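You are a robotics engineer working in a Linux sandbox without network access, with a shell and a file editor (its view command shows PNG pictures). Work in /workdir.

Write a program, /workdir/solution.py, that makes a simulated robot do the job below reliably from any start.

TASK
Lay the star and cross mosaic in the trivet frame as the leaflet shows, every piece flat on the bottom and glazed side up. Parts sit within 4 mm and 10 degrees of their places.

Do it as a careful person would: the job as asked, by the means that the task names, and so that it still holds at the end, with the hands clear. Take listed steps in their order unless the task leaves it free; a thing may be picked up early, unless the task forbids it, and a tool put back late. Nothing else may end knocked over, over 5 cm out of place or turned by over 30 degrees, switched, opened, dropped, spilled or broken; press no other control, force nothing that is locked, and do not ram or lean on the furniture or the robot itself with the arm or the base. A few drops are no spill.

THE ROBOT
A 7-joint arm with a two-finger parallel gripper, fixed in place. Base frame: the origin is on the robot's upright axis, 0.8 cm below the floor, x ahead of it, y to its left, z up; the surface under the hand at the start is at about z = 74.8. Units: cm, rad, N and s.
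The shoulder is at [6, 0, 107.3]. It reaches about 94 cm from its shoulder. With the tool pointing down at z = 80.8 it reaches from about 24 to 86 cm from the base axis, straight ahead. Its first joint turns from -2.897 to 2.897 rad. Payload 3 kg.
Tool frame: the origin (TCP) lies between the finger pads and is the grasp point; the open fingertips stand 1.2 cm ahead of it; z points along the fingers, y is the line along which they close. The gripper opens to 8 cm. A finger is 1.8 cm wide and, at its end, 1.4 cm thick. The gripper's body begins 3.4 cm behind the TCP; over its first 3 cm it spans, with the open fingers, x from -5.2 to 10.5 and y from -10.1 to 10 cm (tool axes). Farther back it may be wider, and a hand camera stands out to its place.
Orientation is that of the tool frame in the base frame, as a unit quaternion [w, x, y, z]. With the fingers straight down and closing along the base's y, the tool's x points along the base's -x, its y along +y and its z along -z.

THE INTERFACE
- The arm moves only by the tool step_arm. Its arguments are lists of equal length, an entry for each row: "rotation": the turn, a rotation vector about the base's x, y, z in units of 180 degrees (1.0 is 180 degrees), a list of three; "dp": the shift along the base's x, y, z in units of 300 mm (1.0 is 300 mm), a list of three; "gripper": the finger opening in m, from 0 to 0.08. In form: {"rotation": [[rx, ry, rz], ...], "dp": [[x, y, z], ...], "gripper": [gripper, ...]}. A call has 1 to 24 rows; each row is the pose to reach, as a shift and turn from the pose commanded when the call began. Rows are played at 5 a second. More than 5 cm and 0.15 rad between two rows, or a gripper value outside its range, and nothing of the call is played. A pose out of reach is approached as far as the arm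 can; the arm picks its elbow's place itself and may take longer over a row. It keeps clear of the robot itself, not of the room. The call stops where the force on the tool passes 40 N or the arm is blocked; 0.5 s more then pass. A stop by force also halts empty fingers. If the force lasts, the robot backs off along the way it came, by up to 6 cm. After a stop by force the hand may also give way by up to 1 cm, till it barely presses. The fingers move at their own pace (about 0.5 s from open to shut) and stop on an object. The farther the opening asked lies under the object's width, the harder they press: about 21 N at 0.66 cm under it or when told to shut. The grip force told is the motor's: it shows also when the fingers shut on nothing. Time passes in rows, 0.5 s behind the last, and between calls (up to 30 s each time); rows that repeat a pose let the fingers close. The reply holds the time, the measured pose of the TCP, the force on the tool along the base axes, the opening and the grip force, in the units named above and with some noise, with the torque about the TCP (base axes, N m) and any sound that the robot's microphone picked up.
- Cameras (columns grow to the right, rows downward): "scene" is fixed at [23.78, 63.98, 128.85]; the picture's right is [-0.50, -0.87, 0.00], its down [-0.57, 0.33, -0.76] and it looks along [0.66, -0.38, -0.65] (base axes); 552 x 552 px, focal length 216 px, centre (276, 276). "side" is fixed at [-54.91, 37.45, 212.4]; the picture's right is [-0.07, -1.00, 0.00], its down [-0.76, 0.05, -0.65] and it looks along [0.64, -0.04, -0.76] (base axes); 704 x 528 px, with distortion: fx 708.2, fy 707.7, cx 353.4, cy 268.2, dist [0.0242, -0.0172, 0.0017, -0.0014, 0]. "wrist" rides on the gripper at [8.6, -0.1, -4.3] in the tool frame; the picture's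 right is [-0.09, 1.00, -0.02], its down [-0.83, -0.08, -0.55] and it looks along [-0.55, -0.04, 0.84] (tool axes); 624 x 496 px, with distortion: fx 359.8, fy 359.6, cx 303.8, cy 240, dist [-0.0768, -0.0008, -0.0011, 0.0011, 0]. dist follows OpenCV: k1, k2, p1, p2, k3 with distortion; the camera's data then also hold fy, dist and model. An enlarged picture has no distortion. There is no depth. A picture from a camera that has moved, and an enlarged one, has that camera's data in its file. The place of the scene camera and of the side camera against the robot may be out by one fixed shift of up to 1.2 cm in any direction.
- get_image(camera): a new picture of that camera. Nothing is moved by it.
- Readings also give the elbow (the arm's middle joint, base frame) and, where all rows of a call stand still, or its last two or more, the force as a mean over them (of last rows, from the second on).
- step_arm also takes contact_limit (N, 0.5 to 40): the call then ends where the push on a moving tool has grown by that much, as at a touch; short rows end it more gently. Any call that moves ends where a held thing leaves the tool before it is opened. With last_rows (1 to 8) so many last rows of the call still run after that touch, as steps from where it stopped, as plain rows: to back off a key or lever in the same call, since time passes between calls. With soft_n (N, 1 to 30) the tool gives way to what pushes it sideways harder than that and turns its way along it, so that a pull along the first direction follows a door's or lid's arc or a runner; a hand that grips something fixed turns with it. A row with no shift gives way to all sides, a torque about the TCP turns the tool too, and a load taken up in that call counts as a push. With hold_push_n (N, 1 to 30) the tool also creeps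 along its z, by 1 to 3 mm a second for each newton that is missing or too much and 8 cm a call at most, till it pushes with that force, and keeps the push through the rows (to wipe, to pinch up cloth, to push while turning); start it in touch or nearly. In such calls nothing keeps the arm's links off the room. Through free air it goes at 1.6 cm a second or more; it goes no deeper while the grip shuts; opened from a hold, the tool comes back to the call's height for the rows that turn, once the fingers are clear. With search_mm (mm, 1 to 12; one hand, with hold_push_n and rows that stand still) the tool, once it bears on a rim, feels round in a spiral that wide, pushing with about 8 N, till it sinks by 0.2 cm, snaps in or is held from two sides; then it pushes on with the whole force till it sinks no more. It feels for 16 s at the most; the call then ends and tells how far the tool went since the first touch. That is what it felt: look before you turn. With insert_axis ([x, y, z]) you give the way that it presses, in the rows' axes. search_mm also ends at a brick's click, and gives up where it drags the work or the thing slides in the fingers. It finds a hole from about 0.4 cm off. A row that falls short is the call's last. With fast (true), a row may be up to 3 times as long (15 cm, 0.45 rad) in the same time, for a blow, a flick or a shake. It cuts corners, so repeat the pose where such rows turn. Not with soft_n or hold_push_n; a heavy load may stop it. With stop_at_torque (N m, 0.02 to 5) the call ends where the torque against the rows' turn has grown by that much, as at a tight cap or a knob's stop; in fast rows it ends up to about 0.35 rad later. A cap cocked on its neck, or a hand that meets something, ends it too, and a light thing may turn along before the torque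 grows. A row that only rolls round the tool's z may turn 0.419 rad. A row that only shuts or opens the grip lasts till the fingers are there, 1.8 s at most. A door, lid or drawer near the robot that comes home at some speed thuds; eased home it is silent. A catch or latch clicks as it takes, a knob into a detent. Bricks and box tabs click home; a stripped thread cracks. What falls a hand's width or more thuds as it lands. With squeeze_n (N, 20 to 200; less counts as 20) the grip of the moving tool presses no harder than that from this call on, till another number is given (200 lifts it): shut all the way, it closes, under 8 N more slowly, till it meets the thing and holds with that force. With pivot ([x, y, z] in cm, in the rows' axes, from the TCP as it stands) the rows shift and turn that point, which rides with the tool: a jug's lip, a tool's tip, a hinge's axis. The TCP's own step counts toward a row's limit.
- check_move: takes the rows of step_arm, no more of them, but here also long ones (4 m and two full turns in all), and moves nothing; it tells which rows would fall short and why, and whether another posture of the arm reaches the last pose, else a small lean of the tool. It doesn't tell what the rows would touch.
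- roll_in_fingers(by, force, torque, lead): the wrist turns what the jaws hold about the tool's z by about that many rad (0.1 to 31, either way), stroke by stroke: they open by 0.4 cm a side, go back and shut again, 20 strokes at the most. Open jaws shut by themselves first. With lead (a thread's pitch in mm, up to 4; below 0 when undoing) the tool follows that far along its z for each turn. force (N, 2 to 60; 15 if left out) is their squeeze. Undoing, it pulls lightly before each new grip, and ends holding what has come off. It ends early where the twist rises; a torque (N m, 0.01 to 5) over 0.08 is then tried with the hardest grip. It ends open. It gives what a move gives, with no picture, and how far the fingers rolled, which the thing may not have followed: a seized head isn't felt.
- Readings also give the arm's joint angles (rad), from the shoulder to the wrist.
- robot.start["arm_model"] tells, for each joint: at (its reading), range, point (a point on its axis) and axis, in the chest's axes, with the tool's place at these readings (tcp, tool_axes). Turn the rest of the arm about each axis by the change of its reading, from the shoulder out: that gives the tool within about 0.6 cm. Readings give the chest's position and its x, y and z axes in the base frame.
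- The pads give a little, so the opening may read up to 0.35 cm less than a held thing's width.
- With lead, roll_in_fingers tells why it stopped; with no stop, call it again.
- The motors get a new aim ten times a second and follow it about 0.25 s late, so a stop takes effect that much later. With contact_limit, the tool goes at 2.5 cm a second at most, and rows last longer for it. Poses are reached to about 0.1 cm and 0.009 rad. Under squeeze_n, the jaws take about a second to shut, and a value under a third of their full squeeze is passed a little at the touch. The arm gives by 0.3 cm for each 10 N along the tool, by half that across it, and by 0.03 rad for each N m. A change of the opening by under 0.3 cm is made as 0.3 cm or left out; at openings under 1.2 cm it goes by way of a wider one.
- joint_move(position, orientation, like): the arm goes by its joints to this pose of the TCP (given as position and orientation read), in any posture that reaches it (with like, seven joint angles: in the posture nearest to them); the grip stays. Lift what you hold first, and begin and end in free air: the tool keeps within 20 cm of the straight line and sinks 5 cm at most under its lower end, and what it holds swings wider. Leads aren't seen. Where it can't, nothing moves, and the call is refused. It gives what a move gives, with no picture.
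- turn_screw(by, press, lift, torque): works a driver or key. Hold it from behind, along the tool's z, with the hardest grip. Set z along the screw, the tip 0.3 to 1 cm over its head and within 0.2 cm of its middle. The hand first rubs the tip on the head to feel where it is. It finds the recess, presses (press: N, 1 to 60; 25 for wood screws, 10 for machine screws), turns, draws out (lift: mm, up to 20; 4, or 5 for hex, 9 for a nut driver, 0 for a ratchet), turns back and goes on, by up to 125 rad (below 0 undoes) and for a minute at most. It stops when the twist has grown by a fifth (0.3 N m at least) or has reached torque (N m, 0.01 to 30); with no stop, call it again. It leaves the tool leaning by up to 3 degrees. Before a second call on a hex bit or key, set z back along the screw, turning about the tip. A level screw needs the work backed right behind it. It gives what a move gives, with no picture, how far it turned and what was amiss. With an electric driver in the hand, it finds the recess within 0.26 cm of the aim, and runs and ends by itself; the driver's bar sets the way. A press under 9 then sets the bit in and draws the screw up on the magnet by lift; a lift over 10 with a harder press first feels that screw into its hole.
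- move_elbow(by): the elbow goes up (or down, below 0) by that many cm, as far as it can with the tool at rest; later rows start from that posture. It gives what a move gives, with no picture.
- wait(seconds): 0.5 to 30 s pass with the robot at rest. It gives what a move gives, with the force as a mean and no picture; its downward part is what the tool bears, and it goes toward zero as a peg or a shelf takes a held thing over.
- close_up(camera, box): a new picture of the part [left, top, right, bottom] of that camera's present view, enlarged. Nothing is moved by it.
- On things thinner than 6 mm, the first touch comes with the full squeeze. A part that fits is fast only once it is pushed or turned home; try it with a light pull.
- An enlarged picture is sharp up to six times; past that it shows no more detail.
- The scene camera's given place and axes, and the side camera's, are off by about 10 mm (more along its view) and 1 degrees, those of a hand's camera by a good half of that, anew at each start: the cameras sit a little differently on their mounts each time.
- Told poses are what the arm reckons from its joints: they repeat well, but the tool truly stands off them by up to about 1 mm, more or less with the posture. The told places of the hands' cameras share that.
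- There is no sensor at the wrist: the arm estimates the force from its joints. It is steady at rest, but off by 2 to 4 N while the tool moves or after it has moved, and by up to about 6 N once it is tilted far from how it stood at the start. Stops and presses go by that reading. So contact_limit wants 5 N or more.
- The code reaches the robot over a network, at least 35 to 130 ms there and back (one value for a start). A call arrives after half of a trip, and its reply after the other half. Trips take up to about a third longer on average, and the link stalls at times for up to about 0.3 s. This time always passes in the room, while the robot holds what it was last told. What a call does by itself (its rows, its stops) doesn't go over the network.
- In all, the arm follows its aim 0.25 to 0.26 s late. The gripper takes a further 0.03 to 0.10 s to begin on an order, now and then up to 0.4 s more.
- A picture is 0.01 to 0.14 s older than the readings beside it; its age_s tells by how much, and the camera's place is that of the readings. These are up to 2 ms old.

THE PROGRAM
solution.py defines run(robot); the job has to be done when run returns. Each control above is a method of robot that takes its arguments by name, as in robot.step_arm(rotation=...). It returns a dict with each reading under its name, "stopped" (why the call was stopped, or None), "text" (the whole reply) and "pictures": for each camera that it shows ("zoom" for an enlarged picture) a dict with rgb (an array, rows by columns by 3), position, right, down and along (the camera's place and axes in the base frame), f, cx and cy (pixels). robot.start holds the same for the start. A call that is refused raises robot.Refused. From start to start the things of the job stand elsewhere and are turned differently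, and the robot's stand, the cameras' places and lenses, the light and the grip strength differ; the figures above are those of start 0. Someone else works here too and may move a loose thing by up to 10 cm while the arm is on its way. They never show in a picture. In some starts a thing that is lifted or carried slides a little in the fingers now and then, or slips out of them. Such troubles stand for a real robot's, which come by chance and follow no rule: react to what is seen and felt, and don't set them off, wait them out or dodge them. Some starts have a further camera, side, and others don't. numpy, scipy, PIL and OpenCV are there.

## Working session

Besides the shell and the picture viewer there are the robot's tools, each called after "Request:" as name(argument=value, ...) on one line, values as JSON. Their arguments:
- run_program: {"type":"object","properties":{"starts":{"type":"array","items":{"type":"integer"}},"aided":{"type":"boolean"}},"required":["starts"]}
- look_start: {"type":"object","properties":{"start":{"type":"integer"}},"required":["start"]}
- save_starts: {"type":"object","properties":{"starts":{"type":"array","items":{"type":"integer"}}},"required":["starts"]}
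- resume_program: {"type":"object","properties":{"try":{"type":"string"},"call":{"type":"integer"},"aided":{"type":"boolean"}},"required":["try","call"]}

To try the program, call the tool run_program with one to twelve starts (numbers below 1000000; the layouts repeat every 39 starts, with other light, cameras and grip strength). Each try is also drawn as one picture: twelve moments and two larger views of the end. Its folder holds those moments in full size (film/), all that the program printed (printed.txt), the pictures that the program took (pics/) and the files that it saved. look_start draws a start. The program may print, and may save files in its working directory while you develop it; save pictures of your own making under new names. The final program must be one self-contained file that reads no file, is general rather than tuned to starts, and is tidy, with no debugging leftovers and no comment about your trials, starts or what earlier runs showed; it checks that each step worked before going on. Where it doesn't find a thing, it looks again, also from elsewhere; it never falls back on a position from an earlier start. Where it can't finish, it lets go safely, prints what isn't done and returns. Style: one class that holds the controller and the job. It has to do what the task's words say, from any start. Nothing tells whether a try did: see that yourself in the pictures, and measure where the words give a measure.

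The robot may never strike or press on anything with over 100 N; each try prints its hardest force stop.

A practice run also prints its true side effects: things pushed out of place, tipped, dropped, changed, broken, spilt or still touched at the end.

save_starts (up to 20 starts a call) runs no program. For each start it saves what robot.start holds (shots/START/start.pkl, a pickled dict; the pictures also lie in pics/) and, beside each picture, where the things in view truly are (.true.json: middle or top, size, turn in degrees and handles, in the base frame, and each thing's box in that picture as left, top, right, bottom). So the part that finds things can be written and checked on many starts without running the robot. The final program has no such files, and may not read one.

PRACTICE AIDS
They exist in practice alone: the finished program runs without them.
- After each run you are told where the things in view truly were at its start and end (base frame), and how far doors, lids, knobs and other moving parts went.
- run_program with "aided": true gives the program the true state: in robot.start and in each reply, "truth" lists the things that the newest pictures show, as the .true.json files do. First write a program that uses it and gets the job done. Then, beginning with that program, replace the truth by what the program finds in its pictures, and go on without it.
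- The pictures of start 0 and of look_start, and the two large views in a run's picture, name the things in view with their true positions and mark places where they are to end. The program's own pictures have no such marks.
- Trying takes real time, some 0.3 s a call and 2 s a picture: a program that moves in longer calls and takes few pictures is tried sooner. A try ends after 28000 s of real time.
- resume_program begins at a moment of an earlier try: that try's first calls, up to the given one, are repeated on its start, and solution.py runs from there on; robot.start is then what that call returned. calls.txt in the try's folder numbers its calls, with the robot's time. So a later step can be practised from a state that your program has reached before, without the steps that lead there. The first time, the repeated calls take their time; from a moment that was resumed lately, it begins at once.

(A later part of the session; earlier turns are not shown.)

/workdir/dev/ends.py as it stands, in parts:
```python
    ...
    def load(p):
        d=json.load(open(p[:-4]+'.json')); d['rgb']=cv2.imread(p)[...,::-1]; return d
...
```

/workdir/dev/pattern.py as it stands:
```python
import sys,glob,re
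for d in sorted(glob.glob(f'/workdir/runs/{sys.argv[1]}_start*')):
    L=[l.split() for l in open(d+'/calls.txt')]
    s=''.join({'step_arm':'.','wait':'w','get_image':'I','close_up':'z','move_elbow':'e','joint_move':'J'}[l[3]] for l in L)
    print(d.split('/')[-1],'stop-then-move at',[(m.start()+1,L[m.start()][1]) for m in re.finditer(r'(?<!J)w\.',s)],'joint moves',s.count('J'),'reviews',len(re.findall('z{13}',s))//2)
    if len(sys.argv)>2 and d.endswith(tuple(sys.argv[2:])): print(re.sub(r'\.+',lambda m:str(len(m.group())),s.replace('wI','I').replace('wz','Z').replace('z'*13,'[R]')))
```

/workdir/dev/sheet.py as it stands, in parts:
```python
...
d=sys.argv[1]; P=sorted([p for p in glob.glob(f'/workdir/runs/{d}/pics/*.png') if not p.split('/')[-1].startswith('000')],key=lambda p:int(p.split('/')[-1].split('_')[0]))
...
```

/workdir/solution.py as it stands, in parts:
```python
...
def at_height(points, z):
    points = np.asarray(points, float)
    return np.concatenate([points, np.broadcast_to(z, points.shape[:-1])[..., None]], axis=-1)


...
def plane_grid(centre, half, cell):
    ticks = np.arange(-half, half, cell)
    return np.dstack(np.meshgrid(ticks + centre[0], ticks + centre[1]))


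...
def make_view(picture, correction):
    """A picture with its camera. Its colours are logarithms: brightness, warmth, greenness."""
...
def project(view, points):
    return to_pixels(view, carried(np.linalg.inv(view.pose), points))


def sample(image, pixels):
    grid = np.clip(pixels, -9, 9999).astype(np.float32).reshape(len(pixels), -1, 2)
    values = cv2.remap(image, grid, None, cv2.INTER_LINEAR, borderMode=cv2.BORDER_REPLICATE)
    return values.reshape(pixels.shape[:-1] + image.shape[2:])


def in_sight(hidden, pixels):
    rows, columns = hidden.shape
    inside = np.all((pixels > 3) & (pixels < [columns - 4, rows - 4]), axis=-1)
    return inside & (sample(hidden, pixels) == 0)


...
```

Request:
run_program(starts=[112,113,114,115,116,117,118,119,120,121,122,123])

```text
start 112: the program ran to its end; ended at 678 s after 527 calls; force stops 0; side effects: none; picture: runs/039_start112/film.png
truly, at the start (base frame, cm): trivet frame middle [59.1, 24.9, 74.0], turned -56.0 degrees; corner piece middle [77.7, 29.2, 73.8], turned 115.0 degrees; edge piece middle [31.4, 43.9, 73.8], turned -159.0 degrees; star piece middle [90.9, 14.1, 73.8], turned 69.0 degrees; corner piece middle [52.0, 48.8, 73.8], turned 179.0 degrees; edge piece middle [51.3, 37.0, 73.8], turned -131.0 degrees; star piece middle [46.3, 62.5, 73.8], turned 149.0 degrees; corner piece middle [72.3, 5.8, 73.8], turned -130.0 degrees; edge piece middle [61.1, 4.2, 73.8], turned -15.0 degrees; star piece middle [69.7, 37.5, 73.8], turned 147.0 degrees; corner piece middle [83.2, -2.2, 73.8], turned 166.0 degrees; edge piece middle [34.9, 24.7, 73.8], turned 118.0 degrees; star piece middle [49.1, 10.0, 73.8], turned -63.0 degrees; cross piece middle [43.5, 29.7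, 73.8], turned 14.0 degrees
truly, at the end (base frame, cm): trivet frame middle [59.1, 24.9, 74.0], turned -56.0 degrees; corner piece middle [63.4, 33.6, 74.6], turned -147.0 degrees; edge piece middle [66.1, 29.5, 74.6], turned 123.0 degrees; star piece middle [66.4, 26.0, 74.6], turned -57.0 degrees; corner piece middle [60.6, 20.1, 74.6], turned 33.0 degrees; edge piece middle [64.7, 22.9, 74.6], turned 34.0 degrees; star piece middle [62.9, 31.3, 74.6], turned 168.0 degrees; corner piece middle [55.2, 28.3, 74.6], turned -57.0 degrees; edge piece middle [57.9, 24.2, 74.6], turned -57.0 degrees; star piece middle [57.6, 27.8, 74.6], turned 169.0 degrees; corner piece middle [68.7, 25.4, 74.6], turned 124.0 degrees; edge piece middle [59.4, 31.0, 74.6], turned -147.0 degrees; star piece middle [61.1, 22.4, 74.6], turned -56.0 degrees; cross piece middle [62.0, 26.9, 74.6], turned -57.0 degrees; leaflet middle [86.8, 44.4, 86.9], turned -48.0 degrees
All pieces lie flat, at most 1.1 mm off their places.

start 113: the program ran to its end; ended at 557 s after 447 calls; force stops 0; side effects: none; picture: runs/039_start113/film.png
truly, at the start (base frame, cm): trivet frame middle [51.8, 23.6, 74.3], turned -42.0 degrees; corner piece middle [24.2, 35.3, 74.1], turned -12.0 degrees; edge piece middle [80.8, 13.7, 74.1], turned -113.0 degrees; star piece middle [33.7, 28.0, 74.1], turned 86.0 degrees; corner piece middle [48.1, 38.7, 74.1], turned 78.0 degrees; edge piece middle [34.1, 14.6, 74.1], turned 61.0 degrees; star piece middle [56.2, 58.0, 74.1], turned -14.0 degrees; corner piece middle [36.0, 38.6, 74.1], turned 43.0 degrees; edge piece middle [59.3, -1.2, 74.1], turned 175.0 degrees; star piece middle [71.4, 0.2, 74.1], turned 4.0 degrees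; corner piece middle [37.7, 45.4, 74.1], turned 24.0 degrees; edge piece middle [70.4, 12.4, 74.1], turned -158.0 degrees; star piece middle [64.2, 34.7, 74.1], turned 72.0 degrees; cross piece middle [59.4, -11.3, 74.1], turned 148.0 degrees
truly, at the end (base frame, cm): trivet frame middle [51.8, 23.6, 74.3], turned -42.0 degrees; corner piece middle [47.5, 25.8, 74.8], turned -42.0 degrees; edge piece middle [50.5, 29.2, 74.8], turned -132.0 degrees; star piece middle [49.7, 25.9, 74.8], turned -42.0 degrees; corner piece middle [60.8, 26.5, 74.8], turned 139.0 degrees; edge piece middle [57.2, 29.7, 74.8], turned 138.0 degrees; star piece middle [53.9, 30.6, 74.8], turned -132.0 degrees; corner piece middle [54.4, 19.5, 74.8], turned 49.0 degrees; edge piece middle [50.9, 22.7, 74.8], turned -42.0 degrees; star piece middle [58.4, 26.4, 74.8], turned 3.0 degrees; corner piece middle [53.8, 32.8, 74.8], turned -132.0 degrees; edge piece middle [57.6, 23.0, 74.8], turned 48.0 degrees; star piece middle [54.2, 21.8, 74.8], turned 48.0 degrees; cross piece middle [54.1, 26.2, 74.8], turned -42.0 degrees; leaflet middle [84.9, 35.1, 86.1], turned -46.0 degrees
All pieces lie flat, at most 1.4 mm off their places.

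start 114: the program ran to its end; ended at 616 s after 488 calls; force stops 0; side effects: none; picture: runs/039_start114/film.png
truly, at the start (base frame, cm): trivet frame middle [64.2, 32.5, 74.7], turned 69.0 degrees; corner piece middle [38.1, 47.0, 74.5], turned 66.0 degrees; edge piece middle [29.9, 39.6, 74.5], turned 125.0 degrees; star piece middle [43.9, 55.0, 74.5], turned -144.0 degrees; corner piece middle [69.9, 2.3, 74.5], turned -136.0 degrees; edge piece middle [58.6, 68.0, 74.5], turned 77.0 degrees; star piece middle [48.8, 21.4, 74.5], turned 127.0 degrees; corner piece middle [52.9, 48.5, 74.5], turned 147.0 degrees; edge piece middle [75.1, 7.6, 74.5], turned -178.0 degrees; star piece middle [39.3, 66.8, 74.5], turned -124.0 degrees; corner piece middle [62.3, 16.2, 74.5], turned 84.0 degrees; edge piece middle [46.2, 36.2, 74.5], turned -23.0 degrees; star piece middle [82.8, 16.9, 74.5], turned -78.0 degrees; cross piece middle [55.3, 15.6, 74.5], turned 12.0 degrees; number five tile middle [11.9, 57.9, 78.4], turned -46.0 degrees; sprig tile middle [7.0, 62.9, 78.4], turned -46.0 degrees
truly, at the end (base frame, cm): trivet frame middle [64.2, 32.5, 74.7], turned 69.0 degrees; corner piece middle [54.6, 31.0, 75.3], turned -21.0 degrees; edge piece middle [56.3, 35.5, 75.3], turned -111.0 degrees; star piece middle [62.8, 29.7, 75.3], turned -66.0 degrees; corner piece middle [67.3, 36.7, 75.3], turned 159.0 degrees; edge piece middle [62.7, 38.3, 75.3], turned 159.0 degrees; star piece middle [65.1, 35.6, 75.3], turned 114.0 degrees; corner piece middle [63.7, 27.4, 75.3], turned 70.0 degrees; edge piece middle [65.5, 32.0, 75.3], turned 69.0 degrees; star piece middle [59.1, 37.9, 75.3], turned -66.0 degrees; corner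 piece middle [58.1, 40.2, 75.3], turned -111.0 degrees; edge piece middle [59.2, 29.2, 75.3], turned -21.0 degrees; star piece middle [56.7, 31.9, 75.3], turned 159.0 degrees; cross piece middle [61.0, 33.8, 75.3], turned -21.0 degrees; leaflet middle [84.4, 55.7, 87.1], turned -38.0 degrees
All pieces lie flat, at most 0.9 mm off their places.

start 115: the program ran to its end; ended at 634 s after 517 calls; force stops 0; side effects: none; picture: runs/039_start115/film.png
truly, at the start (base frame, cm): trivet frame middle [52.1, 24.3, 74.5], turned -38.0 degrees; corner piece middle [13.8, 44.9, 74.3], turned 162.0 degrees; edge piece middle [47.8, 45.0, 74.3], turned 69.0 degrees; star piece middle [83.8, 12.2, 74.3], turned -170.0 degrees; corner piece middle [55.3, 0.0, 74.3], turned 179.0 degrees; edge piece middle [32.5, 36.4, 74.3], turned 100.0 degrees; star piece middle [22.5, 42.4, 74.3], turned -98.0 degrees; corner piece middle [29.2, 20.3, 74.3], turned -34.0 degrees; edge piece middle [57.8, 42.0, 74.3], turned 131.0 degrees; star piece middle [41.7, 50.7, 74.3], turned 6.0 degrees; corner piece middle [77.4, 0.9, 74.3], turned -102.0 degrees; edge piece middle [67.0, 8.9, 74.3], turned 31.0 degrees; star piece middle [43.7, 8.4, 74.3], turned 153.0 degrees; cross piece middle [76.0, 20.8, 74.3], turned -129.0 degrees; number five tile middle [4.8, 47.5, 78.3], turned -38.0 degrees; sprig tile middle [-0.8, 51.9, 78.3], turned -38.0 degrees
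truly, at the end (base frame, cm): trivet frame middle [58.5, 21.8, 74.5], turned -30.0 degrees; corner piece middle [67.5, 27.0, 75.2], turned 150.0 degrees; edge piece middle [55.9, 27.7, 75.2], turned -120.0 degrees; star piece middle [55.6, 23.7, 75.2], turned -165.0 degrees; corner piece middle [53.2, 23.2, 75.2], turned -30.0 degrees; edge piece middle [57.8, 20.5, 75.2], turned -30.0 degrees; star piece middle [59.2, 29.7, 75.2], turned -120.0 degrees; corner piece middle [62.4, 17.9, 75.2], turned 61.0 degrees; edge piece middle [62.9, 29.5, 75.2], turned 150.0 degrees; star piece middle [65.1, 26.3, 75.2], turned 15.0 degrees; corner piece middle [58.5, 32.3, 75.2], turned -120.0 degrees; edge piece middle [64.9, 22.4, 75.2], turned 60.0 degrees; star piece middle [61.6, 20.3, 75.2], turned 150.0 degrees; cross piece middle [60.4, 25.1, 75.2], turned 150.0 degrees; leaflet middle [76.7, 45.7, 86.6], turned -42.0 degrees
All pieces lie flat, at most 1.6 mm off their places.

start 116: the program ran to its end; ended at 518 s after 437 calls; force stops 0; side effects: none; picture: runs/039_start116/film.png
truly, at the start (base frame, cm): trivet frame middle [65.7, 23.6, 75.7], turned -33.0 degrees; corner piece middle [59.4, 41.6, 75.5], turned 51.0 degrees; edge piece middle [40.2, 43.3, 75.5], turned 131.0 degrees; star piece middle [63.9, 48.6, 75.5], turned -148.0 degrees; corner piece middle [66.7, 11.4, 75.5], turned 51.0 degrees; edge piece middle [49.1, 24.4, 75.5], turned -87.0 degrees; star piece middle [63.7, 61.0, 75.5], turned -56.0 degrees; corner piece middle [55.9, 29.0, 75.5], turned -92.0 degrees; edge piece middle [31.8, 38.4, 75.5], turned 25.0 degrees; star piece middle [81.9, 21.6, 75.5], turned 100.0 degrees; corner piece middle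 [83.6, 3.1, 75.5], turned -9.0 degrees; edge piece middle [74.2, -5.3, 75.5], turned -12.0 degrees; star piece middle [81.7, 30.4, 75.5], turned -56.0 degrees; cross piece middle [49.4, 57.3, 75.5], turned 43.0 degrees
truly, at the end (base frame, cm): trivet frame middle [65.7, 23.6, 75.7], turned -33.0 degrees; corner piece middle [73.7, 27.8, 76.3], turned 148.0 degrees; edge piece middle [70.0, 30.3, 76.3], turned 148.0 degrees; star piece middle [71.7, 27.3, 76.3], turned -77.0 degrees; corner piece middle [68.8, 19.9, 76.3], turned 61.0 degrees; edge piece middle [63.5, 29.0, 76.3], turned -123.0 degrees; star piece middle [66.5, 30.6, 76.3], turned -122.0 degrees; corner piece middle [61.1, 24.9, 76.3], turned -34.0 degrees; edge piece middle [64.9, 22.6, 76.3], turned -33.0 degrees; star piece middle [63.2, 25.5, 76.3], turned 102.0 degrees; corner piece middle [66.1, 32.8, 76.3], turned -122.0 degrees; edge piece middle [71.3, 24.0, 76.3], turned 57.0 degrees; star piece middle [68.3, 22.2, 76.3], turned -33.0 degrees; cross piece middle [67.5, 26.4, 76.3], turned -33.0 degrees; leaflet middle [99.3, 39.3, 88.1], turned -50.0 degrees
All pieces lie flat, at most 1.7 mm off their places.

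start 117: the program ran to its end; ended at 573 s after 491 calls; force stops 0; side effects: none; picture: runs/039_start117/film.png
truly, at the start (base frame, cm): trivet frame middle [57.5, 26.3, 75.6], turned -29.0 degrees; corner piece middle [35.5, 34.4, 75.4], turned -23.0 degrees; edge piece middle [46.5, 63.6, 75.4], turned 100.0 degrees; star piece middle [27.9, 42.4, 75.4], turned 152.0 degrees; corner piece middle [71.1, 42.0, 75.4], turned 16.0 degrees; edge piece middle [67.1, 11.6, 75.4], turned -110.0 degrees; star piece middle [40.8, 31.4, 75.4], turned -47.0 degrees; corner piece middle [65.6, 1.9, 75.4], turned -161.0 degrees; edge piece middle [73.1, 7.6, 75.4], turned -27.0 degrees; star piece middle [56.5, 45.8, 75.4], turned -3.0 degrees; corner piece middle [75.2, -7.2, 75.4], turned -164.0 degrees; edge piece middle [46.8, 18.9, 75.4], turned -106.0 degrees; star piece middle [43.3, 48.3, 75.4], turned 153.0 degrees; cross piece middle [73.5, 18.3, 75.4], turned -155.0 degrees
truly, at the end (base frame, cm): trivet frame middle [57.5, 26.3, 75.6], turned -29.0 degrees; corner piece middle [52.7, 27.4, 76.2], turned -29.0 degrees; edge piece middle [56.9, 25.1, 76.2], turned -29.0 degrees; star piece middle [54.8, 28.1, 76.2], turned 151.0 degrees; corner piece middle [65.6, 30.9, 76.2], turned 152.0 degrees; edge piece middle [63.3, 26.9, 76.2], turned 61.0 degrees; star piece middle [58.1, 33.5, 76.2], turned -29.0 degrees; corner piece middle [57.4, 35.7, 76.2], turned -120.0 degrees; edge piece middle [61.5, 33.4, 76.2], turned 150.0 degrees; star piece middle [63.5, 30.5, 76.2], turned -29.0 degrees; corner piece middle [61.1, 22.8, 76.2], turned 59.0 degrees; edge piece middle [55.0, 31.6, 76.2], turned -120.0 degrees; star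 piece middle [60.4, 25.0, 76.2], turned 151.0 degrees; cross piece middle [59.2, 29.3, 76.2], turned 150.0 degrees; leaflet middle [81.1, 52.5, 88.4], turned -41.0 degrees
All pieces lie flat, at most 1.7 mm off their places.

start 118: the program ran to its end; ended at 553 s after 448 calls; force stops 0; side effects: none; picture: runs/039_start118/film.png
truly, at the start (base frame, cm): trivet frame middle [71.5, 33.3, 75.7], turned -24.0 degrees; corner piece middle [49.3, 64.9, 75.5], turned 103.0 degrees; edge piece middle [56.1, 39.7, 75.5], turned 96.0 degrees; star piece middle [89.0, 11.8, 75.5], turned -71.0 degrees; corner piece middle [77.1, -0.1, 75.5], turned 11.0 degrees; edge piece middle [67.2, 55.2, 75.5], turned 162.0 degrees; star piece middle [34.9, 36.2, 75.5], turned -144.0 degrees; corner piece middle [34.3, 47.0, 75.5], turned 30.0 degrees; edge piece middle [78.2, 8.6, 75.5], turned 56.0 degrees; star piece middle [52.9, 57.2, 75.5], turned 120.0 degrees; corner piece middle [57.2, 19.9, 75.5], turned 78.0 degrees; edge piece middle [84.2, 18.5, 75.5], turned 86.0 degrees; star piece middle [49.1, 36.4, 75.5], turned -129.0 degrees; cross piece middle [51.7, 25.2, 75.5], turned -158.0 degrees; number five tile middle [23.5, 56.8, 79.7], turned -37.0 degrees
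truly, at the end (base frame, cm): trivet frame middle [71.5, 33.3, 75.7], turned -24.0 degrees; corner piece middle [66.2, 34.1, 76.3], turned -25.0 degrees; edge piece middle [70.9, 32.0, 76.3], turned -24.0 degrees; star piece middle [77.4, 38.5, 76.3], turned -69.0 degrees; corner piece middle [70.3, 43.6, 76.3], turned -114.0 degrees; edge piece middle [75.0, 41.4, 76.3], turned 156.0 degrees; star piece middle [71.2, 41.2, 76.3], turned -159.0 degrees; corner piece middle [79.8, 39.3, 76.3], turned 157.0 degrees; edge piece middle [68.3, 38.7, 76.3], turned -114.0 degrees; star piece middle [68.5, 35.0, 76.3], turned 111.0 degrees; corner piece middle [75.7, 30.0, 76.3], turned 66.0 degrees; edge piece middle [77.7, 34.6, 76.3], turned 66.0 degrees; star piece middle [74.6, 32.2, 76.3], turned -114.0 degrees; cross piece middle [72.9, 36.8, 76.3], turned 157.0 degrees; leaflet middle [91.3, 57.0, 87.4], turned -40.0 degrees
All pieces lie flat, at most 1.4 mm off their places.

start 119: the program ran to its end; ended at 686 s after 558 calls; force stops 0; side effects: none; picture: runs/039_start119/film.png
truly, at the start (base frame, cm): trivet frame middle [38.7, 51.0, 74.0], turned -37.0 degrees; corner piece middle [9.1, 73.0, 73.9], turned -45.0 degrees; edge piece middle [68.5, 37.8, 73.9], turned 146.0 degrees; star piece middle [14.7, 54.0, 73.9], turned -112.0 degrees; corner piece middle [53.4, 60.3, 73.9], turned -4.0 degrees; edge piece middle [25.3, 76.1, 73.9], turned -179.0 degrees; star piece middle [49.0, 34.3, 73.9], turned 39.0 degrees; corner piece middle [46.4, 66.4, 73.9], turned 134.0 degrees; edge piece middle [46.0, 26.0, 73.9], turned -169.0 degrees; star piece middle [24.1, 58.9, 73.9], turned -85.0 degrees; corner piece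 middle [31.5, 37.2, 73.9], turned 124.0 degrees; edge piece middle [3.5, 60.5, 73.9], turned -140.0 degrees; star piece middle [57.5, 54.7, 73.9], turned -69.0 degrees; cross piece middle [60.5, 27.2, 73.9], turned 125.0 degrees
truly, at the end (base frame, cm): trivet frame middle [38.7, 51.0, 74.0], turned -37.0 degrees; corner piece middle [34.2, 52.8, 74.6], turned -38.0 degrees; edge piece middle [43.4, 57.2, 74.6], turned 142.0 degrees; star piece middle [44.9, 54.2, 74.6], turned -128.0 degrees; corner piece middle [39.9, 60.1, 74.6], turned -128.0 degrees; edge piece middle [38.0, 50.0, 74.6], turned -38.0 degrees; star piece middle [41.3, 49.4, 74.6], turned -83.0 degrees; corner piece middle [47.0, 54.5, 74.6], turned 143.0 degrees; edge piece middle [37.0, 56.3, 74.6], turned -127.0 degrees; star piece middle [36.5, 53.1, 74.6], turned -37.0 degrees; corner piece middle [41.6, 47.3, 74.6], turned 52.0 degrees; edge piece middle [44.2, 51.0, 74.6], turned 52.0 degrees; star piece middle [40.1, 57.8, 74.6], turned -38.0 degrees; cross piece middle [40.7, 53.6, 74.6], turned -128.0 degrees; leaflet middle [64.4, 69.6, 87.6], turned -45.0 degrees
All pieces lie flat, at most 1.6 mm off their places.

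start 120: the program ran to its end; ended at 619 s after 498 calls; force stops 0; side effects: none; picture: runs/039_start120/film.png
truly, at the start (base frame, cm): trivet frame middle [70.3, 17.3, 74.4], turned -54.0 degrees; corner piece middle [57.9, 35.3, 74.2], turned 92.0 degrees; edge piece middle [43.1, 48.0, 74.2], turned 98.0 degrees; star piece middle [62.3, 46.1, 74.2], turned 43.0 degrees; corner piece middle [83.5, 25.5, 74.2], turned -114.0 degrees; edge piece middle [67.4, 36.6, 74.2], turned 176.0 degrees; star piece middle [51.6, 11.2, 74.2], turned 105.0 degrees; corner piece middle [31.6, 35.1, 74.2], turned -18.0 degrees; edge piece middle [51.9, 41.3, 74.2], turned 29.0 degrees; star piece middle [75.7, -8.9, 74.2], turned -172.0 degrees; corner piece middle [62.1, 0.3, 74.2], turned 134.0 degrees; edge piece middle [92.4, 13.1, 74.2], turned -81.0 degrees; star piece middle [46.1, 27.8, 74.2], turned -7.0 degrees; cross piece middle [94.2, 3.7, 74.2], turned -108.0 degrees
truly, at the end (base frame, cm): trivet frame middle [70.3, 17.3, 74.4], turned -54.0 degrees; corner piece middle [72.1, 12.4, 75.0], turned 37.0 degrees; edge piece middle [69.2, 16.5, 75.0], turned -54.0 degrees; star piece middle [68.6, 20.2, 75.0], turned -54.0 degrees; corner piece middle [74.3, 26.4, 75.0], turned -143.0 degrees; edge piece middle [70.4, 23.5, 75.0], turned -144.0 degrees; star piece middle [73.9, 24.1, 75.0], turned 81.0 degrees; corner piece middle [66.3, 20.4, 75.0], turned -54.0 degrees; edge piece middle [76.2, 15.5, 75.0], turned 36.0 degrees; star piece middle [77.9, 18.8, 75.0], turned -144.0 degrees; corner piece middle [80.1, 18.4, 75.0], turned 126.0 degrees; edge piece middle [77.2, 22.4, 75.0], turned 126.0 degrees; star piece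 middle [72.5, 14.9, 75.0], turned -54.0 degrees; cross piece middle [73.2, 19.5, 75.0], turned -144.0 degrees; leaflet middle [93.0, 41.5, 87.6], turned -49.0 degrees
All pieces lie flat, at most 1.4 mm off their places.

start 121: the program ran to its end; ended at 588 s after 507 calls; force stops 0; side effects: none; picture: runs/039_start121/film.png
truly, at the start (base frame, cm): trivet frame middle [62.0, 28.8, 75.6], turned -54.0 degrees; corner piece middle [73.4, 13.6, 75.4], turned -35.0 degrees; edge piece middle [20.1, 46.9, 75.4], turned 159.0 degrees; star piece middle [44.1, 59.9, 75.4], turned -5.0 degrees; corner piece middle [77.1, 5.6, 75.4], turned 127.0 degrees; edge piece middle [68.5, 17.4, 75.4], turned -94.0 degrees; star piece middle [39.6, 35.6, 75.4], turned -146.0 degrees; corner piece middle [40.9, 73.6, 75.4], turned 44.0 degrees; edge piece middle [40.7, 49.1, 75.4], turned -135.0 degrees; star piece middle [55.1, 57.7, 75.4], turned 10.0 degrees; corner piece middle [32.2, 60.2, 75.4], turned -56.0 degrees; edge piece middle [79.6, 19.1, 75.4], turned -86.0 degrees; star piece middle [60.4, 10.2, 75.4], turned -99.0 degrees; cross piece middle [53.6, 66.7, 75.4], turned -124.0 degrees; number five tile middle [5.7, 62.6, 79.3], turned -49.0 degrees
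truly, at the end (base frame, cm): trivet frame middle [62.0, 28.8, 75.6], turned -54.0 degrees; corner piece middle [63.7, 24.1, 76.2], turned 37.0 degrees; edge piece middle [60.8, 28.0, 76.2], turned -54.0 degrees; star piece middle [69.2, 30.1, 76.2], turned -54.0 degrees; corner piece middle [71.5, 29.8, 76.2], turned 127.0 degrees; edge piece middle [67.7, 27.0, 76.2], turned 36.0 degrees; star piece middle [65.5, 35.4, 76.2], turned 171.0 degrees; corner piece middle [65.7, 37.6, 76.2], turned -143.0 degrees; edge piece middle [68.7, 33.7, 76.2], turned 126.0 degrees; star piece middle [60.3, 31.6, 76.2], turned -99.0 degrees; corner piece middle [57.9, 32.0, 76.2], turned -54.0 degrees; edge piece middle [61.9, 34.8, 76.2], turned -144.0 degrees; star piece middle [64.1, 26.3, 76.2], turned -99.0 degrees; cross piece middle [64.8, 30.9, 76.2], turned 126.0 degrees; leaflet middle [81.8, 60.6, 87.5], turned -43.0 degrees
All pieces lie flat, at most 1.7 mm off their places.

start 122: the program ran to its end; ended at 587 s after 480 calls; force stops 0; side effects: none; picture: runs/039_start122/film.png
truly, at the start (base frame, cm): trivet frame middle [60.6, 27.4, 74.9], turned -126.0 degrees; corner piece middle [71.3, 5.6, 74.7], turned -49.0 degrees; edge piece middle [38.4, 53.8, 74.7], turned 124.0 degrees; star piece middle [36.6, 27.3, 74.7], turned 84.0 degrees; corner piece middle [29.6, 48.3, 74.7], turned 59.0 degrees; edge piece middle [45.0, 17.1, 74.7], turned 140.0 degrees; star piece middle [84.1, 19.3, 74.7], turned -38.0 degrees; corner piece middle [51.5, 47.6, 74.7], turned -109.0 degrees; edge piece middle [23.8, 40.9, 74.7], turned 171.0 degrees; star piece middle [34.1, 35.7, 74.7], turned 127.0 degrees; corner piece middle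 [51.9, 10.0, 74.7], turned 173.0 degrees; edge piece middle [42.0, 39.7, 74.7], turned -129.0 degrees; star piece middle [65.7, 43.0, 74.7], turned 127.0 degrees; cross piece middle [88.0, 8.2, 74.7], turned 81.0 degrees
truly, at the end (base frame, cm): trivet frame middle [60.6, 27.4, 74.9], turned -126.0 degrees; corner piece middle [64.7, 18.1, 75.6], turned 55.0 degrees; edge piece middle [59.4, 28.3, 75.6], turned -125.0 degrees; star piece middle [62.8, 30.0, 75.6], turned 54.0 degrees; corner piece middle [56.5, 24.0, 75.6], turned -36.0 degrees; edge piece middle [66.6, 29.4, 75.6], turned 144.0 degrees; star piece middle [58.9, 24.5, 75.6], turned -35.0 degrees; corner piece middle [62.6, 32.4, 75.6], turned -124.0 degrees; edge piece middle [67.8, 22.3, 75.6], turned 55.0 degrees; star piece middle [64.4, 20.5, 75.6], turned 99.0 degrees; corner piece middle [70.7, 26.5, 75.6], turned 144.0 degrees; edge piece middle [60.6, 21.1, 75.6], turned -36.0 degrees; star piece middle [68.3, 26.0, 75.6], turned 99.0 degrees; cross piece middle [63.7, 25.3, 75.6], turned -36.0 degrees; leaflet middle [86.4, 49.4, 86.6], turned -40.0 degrees
All pieces lie flat, at most 1.6 mm off their places.

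start 123: the program ran to its end; ended at 590 s after 490 calls; force stops 0; side effects: none; picture: runs/039_start123/film.png
truly, at the start (base frame, cm): trivet frame middle [50.4, 31.6, 75.3], turned 148.0 degrees; corner piece middle [41.1, 42.6, 75.2], turned -58.0 degrees; edge piece middle [48.3, 13.8, 75.2], turned 146.0 degrees; star piece middle [58.7, 19.8, 75.2], turned -85.0 degrees; corner piece middle [70.0, 34.3, 75.2], turned 60.0 degrees; edge piece middle [67.9, 3.0, 75.2], turned -150.0 degrees; star piece middle [40.8, 52.3, 75.2], turned 4.0 degrees; corner piece middle [70.3, 10.1, 75.2], turned 76.0 degrees; edge piece middle [49.0, 51.0, 75.2], turned -66.0 degrees; star piece middle [79.4, 9.0, 75.2], turned -70.0 degrees; corner piece middle [44.2, 60.6, 75.2], turned 26.0 degrees; edge piece middle [32.9, 34.6, 75.2], turned -178.0 degrees; star piece middle [15.4, 38.8, 75.2], turned -81.0 degrees; cross piece middle [75.4, 26.2, 75.2], turned 134.0 degrees
truly, at the end (base frame, cm): trivet frame middle [50.4, 31.6, 75.3], turned 148.0 degrees; corner piece middle [47.2, 35.1, 75.9], turned -121.0 degrees; edge piece middle [51.1, 32.7, 75.9], turned 148.0 degrees; star piece middle [44.4, 27.7, 75.9], turned -77.0 degrees; corner piece middle [50.2, 22.4, 75.9], turned 58.0 degrees; edge piece middle [44.7, 31.2, 75.9], turned -122.0 degrees; star piece middle [47.7, 32.9, 75.9], turned 58.0 degrees; corner piece middle [55.0, 30.2, 75.9], turned 149.0 degrees; edge piece middle [46.3, 24.8, 75.9], turned -31.0 degrees; star piece middle [52.9, 29.7, 75.9], turned -77.0 degrees; corner piece middle [42.3, 27.2, 75.9], turned -32.0 degrees; edge piece middle [52.7, 26.4, 75.9], turned 58.0 degrees; star piece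 middle [49.8, 24.6, 75.9], turned 58.0 degrees; cross piece middle [48.6, 28.8, 75.9], turned 58.0 degrees; leaflet middle [76.9, 55.0, 86.9], turned -33.0 degrees
All pieces lie flat, at most 1.1 mm off their places.
```

Request:
save_starts(starts=[112,113,114,115,116,117,118,119,120,121,122,123])

```text
shots/112: start.pkl, pics/000_scene.true.json, pics/000_wrist.true.json, pics/000_side.true.json
shots/113: start.pkl, pics/000_scene.true.json, pics/000_wrist.true.json, pics/000_side.true.json
shots/114: start.pkl, pics/000_scene.true.json, pics/000_wrist.true.json, pics/000_side.true.json
shots/115: start.pkl, pics/000_scene.true.json, pics/000_wrist.true.json, pics/000_side.true.json
shots/116: start.pkl, pics/000_scene.true.json, pics/000_wrist.true.json, pics/000_side.true.json
shots/117: start.pkl, pics/000_scene.true.json, pics/000_wrist.true.json, pics/000_side.true.json
shots/118: start.pkl, pics/000_scene.true.json, pics/000_wrist.true.json, pics/000_side.true.json
shots/119: start.pkl, pics/000_scene.true.json, pics/000_wrist.true.json, pics/000_side.true.json
shots/120: start.pkl, pics/000_scene.true.json, pics/000_wrist.true.json, pics/000_side.true.json
shots/121: start.pkl, pics/000_scene.true.json, pics/000_wrist.true.json, pics/000_side.true.json
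shots/122: start.pkl, pics/000_scene.true.json, pics/000_wrist.true.json, pics/000_side.true.json
shots/123: start.pkl, pics/000_scene.true.json, pics/000_wrist.true.json, pics/000_side.true.json
```

```bash
cd /workdir && mkdir -p dev/old/v11 && cp dev/parts/* dev/old/v11/ && cp solution.py dev/old/v11/solution_final.py && cat > dev/ends039.txt <<'EOF'
112 F 59.1 24.9 74.0 -56 c 63.4 33.6 74.6 -147 e 66.1 29.5 74.6 123 s 66.4 26.0 74.6 -57 c 60.6 20.1 74.6 33 e 64.7 22.9 74.6 34 s 62.9 31.3 74.6 168 c 55.2 28.3 74.6 -57 e 57.9 24.2 74.6 -57 s 57.6 27.8 74.6 169 c 68.7 25.4 74.6 124 e 59.4 31.0 74.6 -147 s 61.1 22.4 74.6 -56 x 62.0 26.9 74.6 -57
113 F 51.8 23.6 74.3 -42 c 47.5 25.8 74.8 -42 e 50.5 29.2 74.8 -132 s 49.7 25.9 74.8 -42 c 60.8 26.5 74.8 139 e 57.2 29.7 74.8 138 s 53.9 30.6 74.8 -132 c 54.4 19.5 74.8 49 e 50.9 22.7 74.8 -42 s 58.4 26.4 74.8 3 c 53.8 32.8 74.8 -132 e 57.6 23.0 74.8 48 s 54.2 21.8 74.8 48 x 54.1 26.2 74.8 -42
114 F 64.2 32.5 74.7 69 c 54.6 31.0 75.3 -21 e 56.3 35.5 75.3 -111 s 62.8 29.7 75.3 -66 c 67.3 36.7 75.3 159 e 62.7 38.3 75.3 159 s 65.1 35.6 75.3 114 c 63.7 27.4 75.3 70 e 65.5 32.0 75.3 69 s 59.1 37.9 75.3 -66 c 58.1 40.2 75.3 -111 e 59.2 29.2 75.3 -21 s 56.7 31.9 75.3 159 x 61.0 33.8 75.3 -21
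115 F 58.5 21.8 74.5 -30 c 67.5 27.0 75.2 150 e 55.9 27.7 75.2 -120 s 55.6 23.7 75.2 -165 c 53.2 23.2 75.2 -30 e 57.8 20.5 75.2 -30 s 59.2 29.7 75.2 -120 c 62.4 17.9 75.2 61 e 62.9 29.5 75.2 150 s 65.1 26.3 75.2 15 c 58.5 32.3 75.2 -120 e 64.9 22.4 75.2 60 s 61.6 20.3 75.2 150 x 60.4 25.1 75.2 150
116 F 65.7 23.6 75.7 -33 c 73.7 27.8 76.3 148 e 70.0 30.3 76.3 148 s 71.7 27.3 76.3 -77 c 68.8 19.9 76.3 61 e 63.5 29.0 76.3 -123 s 66.5 30.6 76.3 -122 c 61.1 24.9 76.3 -34 e 64.9 22.6 76.3 -33 s 63.2 25.5 76.3 102 c 66.1 32.8 76.3 -122 e 71.3 24.0 76.3 57 s 68.3 22.2 76.3 -33 x 67.5 26.4 76.3 -33
117 F 57.5 26.3 75.6 -29 c 52.7 27.4 76.2 -29 e 56.9 25.1 76.2 -29 s 54.8 28.1 76.2 151 c 65.6 30.9 76.2 152 e 63.3 26.9 76.2 61 s 58.1 33.5 76.2 -29 c 57.4 35.7 76.2 -120 e 61.5 33.4 76.2 150 s 63.5 30.5 76.2 -29 c 61.1 22.8 76.2 59 e 55.0 31.6 76.2 -120 s 60.4 25.0 76.2 151 x 59.2 29.3 76.2 150
118 F 71.5 33.3 75.7 -24 c 66.2 34.1 76.3 -25 e 70.9 32.0 76.3 -24 s 77.4 38.5 76.3 -69 c 70.3 43.6 76.3 -114 e 75.0 41.4 76.3 156 s 71.2 41.2 76.3 -159 c 79.8 39.3 76.3 157 e 68.3 38.7 76.3 -114 s 68.5 35.0 76.3 111 c 75.7 30.0 76.3 66 e 77.7 34.6 76.3 66 s 74.6 32.2 76.3 -114 x 72.9 36.8 76.3 157
119 F 38.7 51.0 74.0 -37 c 34.2 52.8 74.6 -38 e 43.4 57.2 74.6 142 s 44.9 54.2 74.6 -128 c 39.9 60.1 74.6 -128 e 38.0 50.0 74.6 -38 s 41.3 49.4 74.6 -83 c 47.0 54.5 74.6 143 e 37.0 56.3 74.6 -127 s 36.5 53.1 74.6 -37 c 41.6 47.3 74.6 52 e 44.2 51.0 74.6 52 s 40.1 57.8 74.6 -38 x 40.7 53.6 74.6 -128
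120 F 70.3 17.3 74.4 -54 c 72.1 12.4 75.0 37 e 69.2 16.5 75.0 -54 s 68.6 20.2 75.0 -54 c 74.3 26.4 75.0 -143 e 70.4 23.5 75.0 -144 s 73.9 24.1 75.0 81 c 66.3 20.4 75.0 -54 e 76.2 15.5 75.0 36 s 77.9 18.8 75.0 -144 c 80.1 18.4 75.0 126 e 77.2 22.4 75.0 126 s 72.5 14.9 75.0 -54 x 73.2 19.5 75.0 -144
121 F 62.0 28.8 75.6 -54 c 63.7 24.1 76.2 37 e 60.8 28.0 76.2 -54 s 69.2 30.1 76.2 -54 c 71.5 29.8 76.2 127 e 67.7 27.0 76.2 36 s 65.5 35.4 76.2 171 c 65.7 37.6 76.2 -143 e 68.7 33.7 76.2 126 s 60.3 31.6 76.2 -99 c 57.9 32.0 76.2 -54 e 61.9 34.8 76.2 -144 s 64.1 26.3 76.2 -99 x 64.8 30.9 76.2 126
122 F 60.6 27.4 74.9 -126 c 64.7 18.1 75.6 55 e 59.4 28.3 75.6 -125 s 62.8 30.0 75.6 54 c 56.5 24.0 75.6 -36 e 66.6 29.4 75.6 144 s 58.9 24.5 75.6 -35 c 62.6 32.4 75.6 -124 e 67.8 22.3 75.6 55 s 64.4 20.5 75.6 99 c 70.7 26.5 75.6 144 e 60.6 21.1 75.6 -36 s 68.3 26.0 75.6 99 x 63.7 25.3 75.6 -36
123 F 50.4 31.6 75.3 148 c 47.2 35.1 75.9 -121 e 51.1 32.7 75.9 148 s 44.4 27.7 75.9 -77 c 50.2 22.4 75.9 58 e 44.7 31.2 75.9 -122 s 47.7 32.9 75.9 58 c 55.0 30.2 75.9 149 e 46.3 24.8 75.9 -31 s 52.9 29.7 75.9 -77 c 42.3 27.2 75.9 -32 e 52.7 26.4 75.9 58 s 49.8 24.6 75.9 58 x 48.6 28.8 75.9 58
EOF
python dev/ends.py 039; python dev/pattern.py 039 112 115 119 114
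```

```text
112 scale 1.004 worst mm/dz/deg [1.8 0.  1. ]
113 scale 0.978 worst mm/dz/deg [1.4 0.9 1. ]
114 scale 1.009 worst mm/dz/deg [1.2 0.1 1. ]
115 scale 1.080 worst mm/dz/deg [1.3 0.5 1. ]
116 scale 0.955 worst mm/dz/deg [2.6 0.3 4. ]
117 scale 0.978 worst mm/dz/deg [2.5 0.1 2. ]
118 scale 1.058 worst mm/dz/deg [1.6 0.3 1. ]
119 scale 0.942 worst mm/dz/deg [1.5 0.3 1. ]
120 scale 1.031 worst mm/dz/deg [1.6 0.2 1. ]
121 scale 1.000 worst mm/dz/deg [2.2 0.  1. ]
122 scale 1.058 worst mm/dz/deg [1.7 0.7 2. ]
123 scale 0.960 worst mm/dz/deg [2.2 0.2 1. ]
039_start112 stop-then-move at [] joint moves 0 reviews 1
1I1I1I1I2I1I6I1I1I1I1I1I1I1I1I1I2e1e1I6ZI5Z3Iz6Iz2I6ZI5Z3Iz7Iz3I6ZI5Z3Iz6Iz2I7ZI5Z3Iz1e5Iz4I7I1e1I1e1I5ZI5Z3Iz2I6eZI5Z3Iz2I7ZI5Z3Iz4I6ZI5Z3Iz2I5ZI5Z3Iz3I5Z5I1I2I6ZI5Z3Iz2I6ZI5Z3Iz2I5ZI5Z3Iz3I5ZI5Z3Iz1I[R]2I[R]1
039_start113 stop-then-move at [] joint moves 0 reviews 1
039_start114 stop-then-move at [] joint moves 0 reviews 1
1I1I1I1I1I2I1I6I1I1I1I1I1I1I1I1I1I4I5ZI5Z3Iz2I5ZI5Z3Iz3I7ZI5Z3Iz6Iz3I6ZI5Z3Iz6Iz2I5ZI5Z3Iz3I7eZI5Z3Iz1e1I7eZI5wZ3Iz9I1I6I7ZI5Z3Iz2e1I6ZI5Z3Iz2I6ZI5Z3Iz2I5ZI5Z3Iz3I6ZI5Z3Iz2I5ZI5Z3Iz1I[R]1I[R]1
039_start115 stop-then-move at [] joint moves 0 reviews 1
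1I1I1I1I1I2I1I5I1I1I1I1I2I1I6I1I1I1I1I1I1I1I1I1I2I6ZI5Z3Iz2I6ZI5Z3Iz6Iz2I6ZI5Z3Iz1e7I2I3I6ZI5Z3Iz6Iz1e1I6ZI5Z3Iz3I6eZI5Z3Iz3I5ZI5Z3Iz3I5ZI5Z3Iz2I6ZI5Z3Iz2I6ZI5Z3Iz2I5ZI5Z3Iz2I6ZI5Z3ZI5Z3Iz2I5ZI5Z3Iz1I[R]2I[R]1
039_start116 stop-then-move at [] joint moves 0 reviews 1
039_start117 stop-then-move at [] joint moves 0 reviews 2
039_start118 stop-then-move at [] joint moves 0 reviews 1
039_start119 stop-then-move at [] joint moves 0 reviews 2
1I1I1I1I2I1I6I1I1I1I1I1I1I1I1I1I3I7I2I3I5ZI5Z3Iz2I6ZI5Z3Iz7Iz2I5ZI5Z3Iz6Iz7I[R]6I[R]1I7I6I6ZI5Z3Iz6Iz3e1I6eZI5Z3Iz2I5e1ZI5Z3Iz4I7ZI5Z3Iz1e1I6ZI5Z3Iz3I6ZI5Z3Iz2I5ZI5Z3Iz2e1I6ZI5Z3Iz2I5ZI5Z3Iz1e1I6eZI5Z3Iz1I[R]5I[R]1
039_start120 stop-then-move at [] joint moves 0 reviews 1
039_start121 stop-then-move at [] joint moves 0 reviews 2
039_start122 stop-then-move at [] joint moves 0 reviews 1
039_start123 stop-then-move at [] joint moves 0 reviews 1
```

View /workdir/dev/m.png

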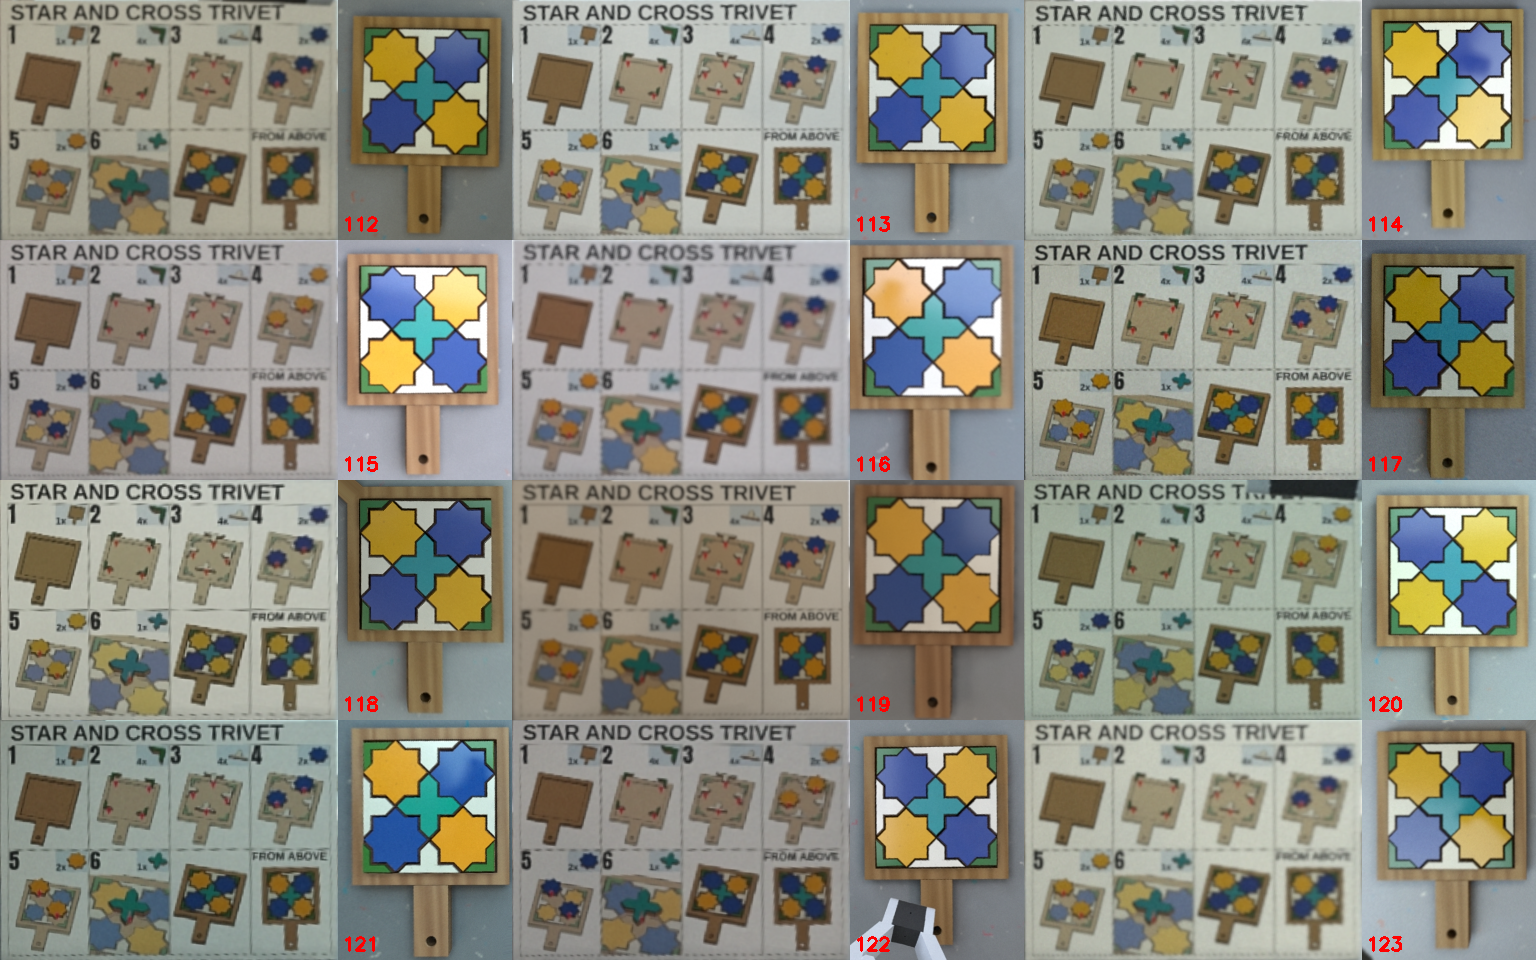

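```bash
cd /workdir && python dev/pattern.py 039 117 121 113 116 118 120 122 123 | grep -v '^039' ; cat dev/sheet.py; sed -n 15,36p runs/039_start115/calls.txt; ls runs/039_start115/pics | grep png | head -20 | tr '\n' ' '
cat > /tmp/top.py <<'EOF'
import sys,json,glob
sys.path.insert(0,'/workdir')
from solution import *
run=sys.argv[1]; c=eval(sys.argv[2]); z=float(sys.argv[3]); half=float(sys.argv[4]); idx=eval(sys.argv[5])
pics=sorted(glob.glob(f'/workdir/runs/{run}/pics/*_wrist.png'),key=lambda p:int(p.split('/')[-1].split('_')[0])); ims=[]
for i in idx:
    p=pics[i]; d=json.load(open(p[:-4]+'.json')); d['rgb']=cv2.imread(p); v=make_view(d,np.eye(4))
    g=plane_grid(c,half,half/150)[::-1]; px=project(v,at_height(g,z)); im=(sample(d['rgb'],px)*in_sight(v.hidden,px)[...,None]).astype(np.uint8).copy()
    cv2.drawMarker(im,(150,150),(0,0,255),0,12); cv2.putText(im,p.split('/')[-1][:3],(4,18),0,0.6,(0,0,255),2); ims.append(im)
while len(ims)%4: ims.append(0*ims[0])
cv2.imwrite('/workdir/dev/m2.png',np.vstack([np.hstack(ims[i:i+4]) for i in range(0,len(ims),4)]))
EOF
python /tmp/top.py 039_start115 "(54.4,27.3)" 75.3 22 "range(4,12)"
```

```text
1I1I1I1I2I1I6I1I1I1I1I1I1I1I1I1I3I5ZI5Z3Iz2I5ZI5Z3Iz2I5eZI5Z3Iz2I6ZI5Z3Iz1e1I6ZI5Z3Iz3I7eZI5Z3Iz2I6ZI5Z3Iz2I5ZI5Z3Iz2I6ZI5Z3Iz2I6ZI5Z3Iz4I5e3ZI5Z3Iz2I5ZI5Z3Iz2e1I6ZI5Z3Iz1I[R]2I[R]1
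1I1I1I1I2eI1I6I1I1I1I1I1I1I1I1I1I2I5ZI5Z3Iz2I5ZI5Z3Iz2I6ZI5Z3Iz2I6eZI5Z3Iz2I6ZI5Z3Iz2I5ZI5Z3Iz3I6ZI5Z3Iz2I6ZI5Z3Iz3I5ZI5Z3Iz2I5ZI5Z3Iz2I5ZI5Z3Iz2I6ZI5Z3Iz3I6ZI5Z3Iz1I[R]1I[R]1
1I1I1I1I2I1I6I1I1I1I1I1I1I1I1I1I3I5ZI5Z3Iz3I6ZI5Z3Iz6Iz2I6e1eZI5Z3Iz3I6ZI5Z3Iz2I6ZI5Z3Iz2I5ZI5Z3Iz2I6eZI5Z3Iz2I6ZI5Z3Iz3I5ZI5Z3Iz2I6ZI5Z3Iz2I6ZI5Z3Iz2I5ZI5Z3Iz2I5ZI5Z3Iz1I[R]1I[R]6Iz1I[R]1I[R]1
1I1I1I1I2eI1I6I1I1I1I1I1I1I1I1I1I5e2I6ZI5Z3Iz2I5ZI5Z3Iz2I6ZI5Z3Iz2I6ZI5Z3Iz2I6ZI5Z3Iz2I6ZI5Z3Iz4I5ZI5Z3Iz2I5ZI5Z3Iz2I5ZI5Z3Iz3I6ZI5Z3Iz3I5ZI5Z3Iz2I6ZI5Z3Iz2I5ZI5Z3Iz6I[R]1I[R]1
1I1I1I1I1e1eI1I6I1I1I1I1I1I1I1I1I1I3I6ZI5Z3Iz2I5ZI5Z3Iz6Iz3I5ZI5Z3Iz2I5ZI5Z3Iz6Iz2e1eI6ZI5Z3Iz2I6ZI5Z3Iz3I5ZI5Z3Iz9I1I5I7ZI5Z3Iz2I6ZI5Z3Iz2I5ZI5Z3Iz2I6ZI5Z3Iz2I5ZI5Z3Iz9I1I6I5ZI5Z3Iz1I[R]6I[R]1
1I1I1I1I1I2I1I6I1I1I1I1I1I1I1I1I1I2I5ZI5Z3Iz6Iz2I6ZI5Z3Iz6Iz3I5ZI5Z3Iz2I5e1ZI5Z3Iz1e1eI7eZI5Z3Iz1e1I6ZI5Z3Iz3I5ZI5Z3Iz3e1I6ZI5Z3Iz2I6ZI5Z3Iz2I6ZI5Z3Iz2I5ZI5Z3Iz2I5ZI5Z3Iz3I6ZI5Z3Iz1I[R]1I[R]6Iz1I[R]1I[R]1
1I1I1I1I2I1I6I1I1I1I1I1I1I1I1I1I3e1eI6ZI5Z3Iz3I6ZI5Z3Iz2I5ZI5Z3Iz4I5ZI5Z3Iz3I6ZI5Z3Iz2e1I7eZI5Z3Iz4I6ZI5Z3Iz3I5ZI5Z3Iz3I6ZI5Z3Iz2I5ZI5Z3Iz2I5ZI5Z3Iz2I5ZI5Z3Iz2I5Z5I6I7I6ZI5Z3Iz1I[R]2I[R]1
1I1I1I1I1I2I1I2e4I1I1I1I1I1I1I1I1I1I2e1I6ZI5Z3Iz2I5ZI5Z3Iz2I5ZI5Z3Iz7Iz3I5ZI5Z3Iz3I5ZI5Z3Iz3I6ZI5Z3Iz4I6ZI5Z3Iz2I5ZI5Z3ZI5Z3Iz3I7I2eI3I6ZI5Z3Iz2I5ZI5Z3Iz4I7eZI5Z3Iz2I5ZI5Z3Iz2I5eZI5Z3Iz1I[R]1I[R]1
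# sheet.py RUN NCOLS SCALE i j k...: pictures by their index in the run
import sys,glob,cv2,numpy as np
d=sys.argv[1]; P=sorted([p for p in glob.glob(f'/workdir/runs/{d}/pics/*.png') if not p.split('/')[-1].startswith('000')],key=lambda p:int(p.split('/')[-1].split('_')[0]))
L=[l.split() for l in open(f'/workdir/runs/{d}/calls.txt') if 'get_image' in l or 'close_up' in l]
if len(sys.argv)==2: print(' '.join(f'{i}:c{l[0]}' for i,l in enumerate(L) if l[3]=='get_image')); sys.exit()
n=int(sys.argv[2]); sc=float(sys.argv[3]); ims=[]
for i in map(int,sys.argv[4:]):
    im=cv2.resize(cv2.imread(P[i]),(int(624*sc),int(496*sc)),interpolation=cv2.INTER_AREA); cv2.putText(im,f'{i} c{L[i][0]}',(4,18),0,0.55,(0,0,255),2); ims.append(im)
while len(ims)%n: ims.append(0*ims[0])
cv2.imwrite('/workdir/dev/m.png',np.vstack([np.hstack(ims[i:i+n]) for i in range(0,len(ims),n)]))
15 19.9 s get_image
16 23.7 s step_arm
17 27.1 s step_arm
18 28.1 s wait
19 28.1 s get_image
20 31.2 s step_arm
21 32.2 s wait
22 32.2 s get_image
23 35.3 s step_arm
24 36.1 s step_arm
25 39.1 s step_arm
26 40.2 s step_arm
27 41.0 s step_arm
28 42.0 s wait
29 42.1 s get_image
30 44.3 s step_arm
31 45.4 s wait
32 45.4 s get_image
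33 48.6 s step_arm
34 49.6 s wait
35 49.7 s get_image
36 53.3 s step_arm
000_scene.png 000_side.png 000_wrist.png 003_wrist.png 007_wrist.png 010_wrist.png 014_wrist.png 018_wrist.png 023_wrist.png 027_wrist.png 035_wrist.png 039_wrist.png 043_wrist.png 046_wrist.png 050_wrist.png 055_wrist.png 059_wrist.png 069_wrist.png 073_wrist.png 076_wrist.png 
```

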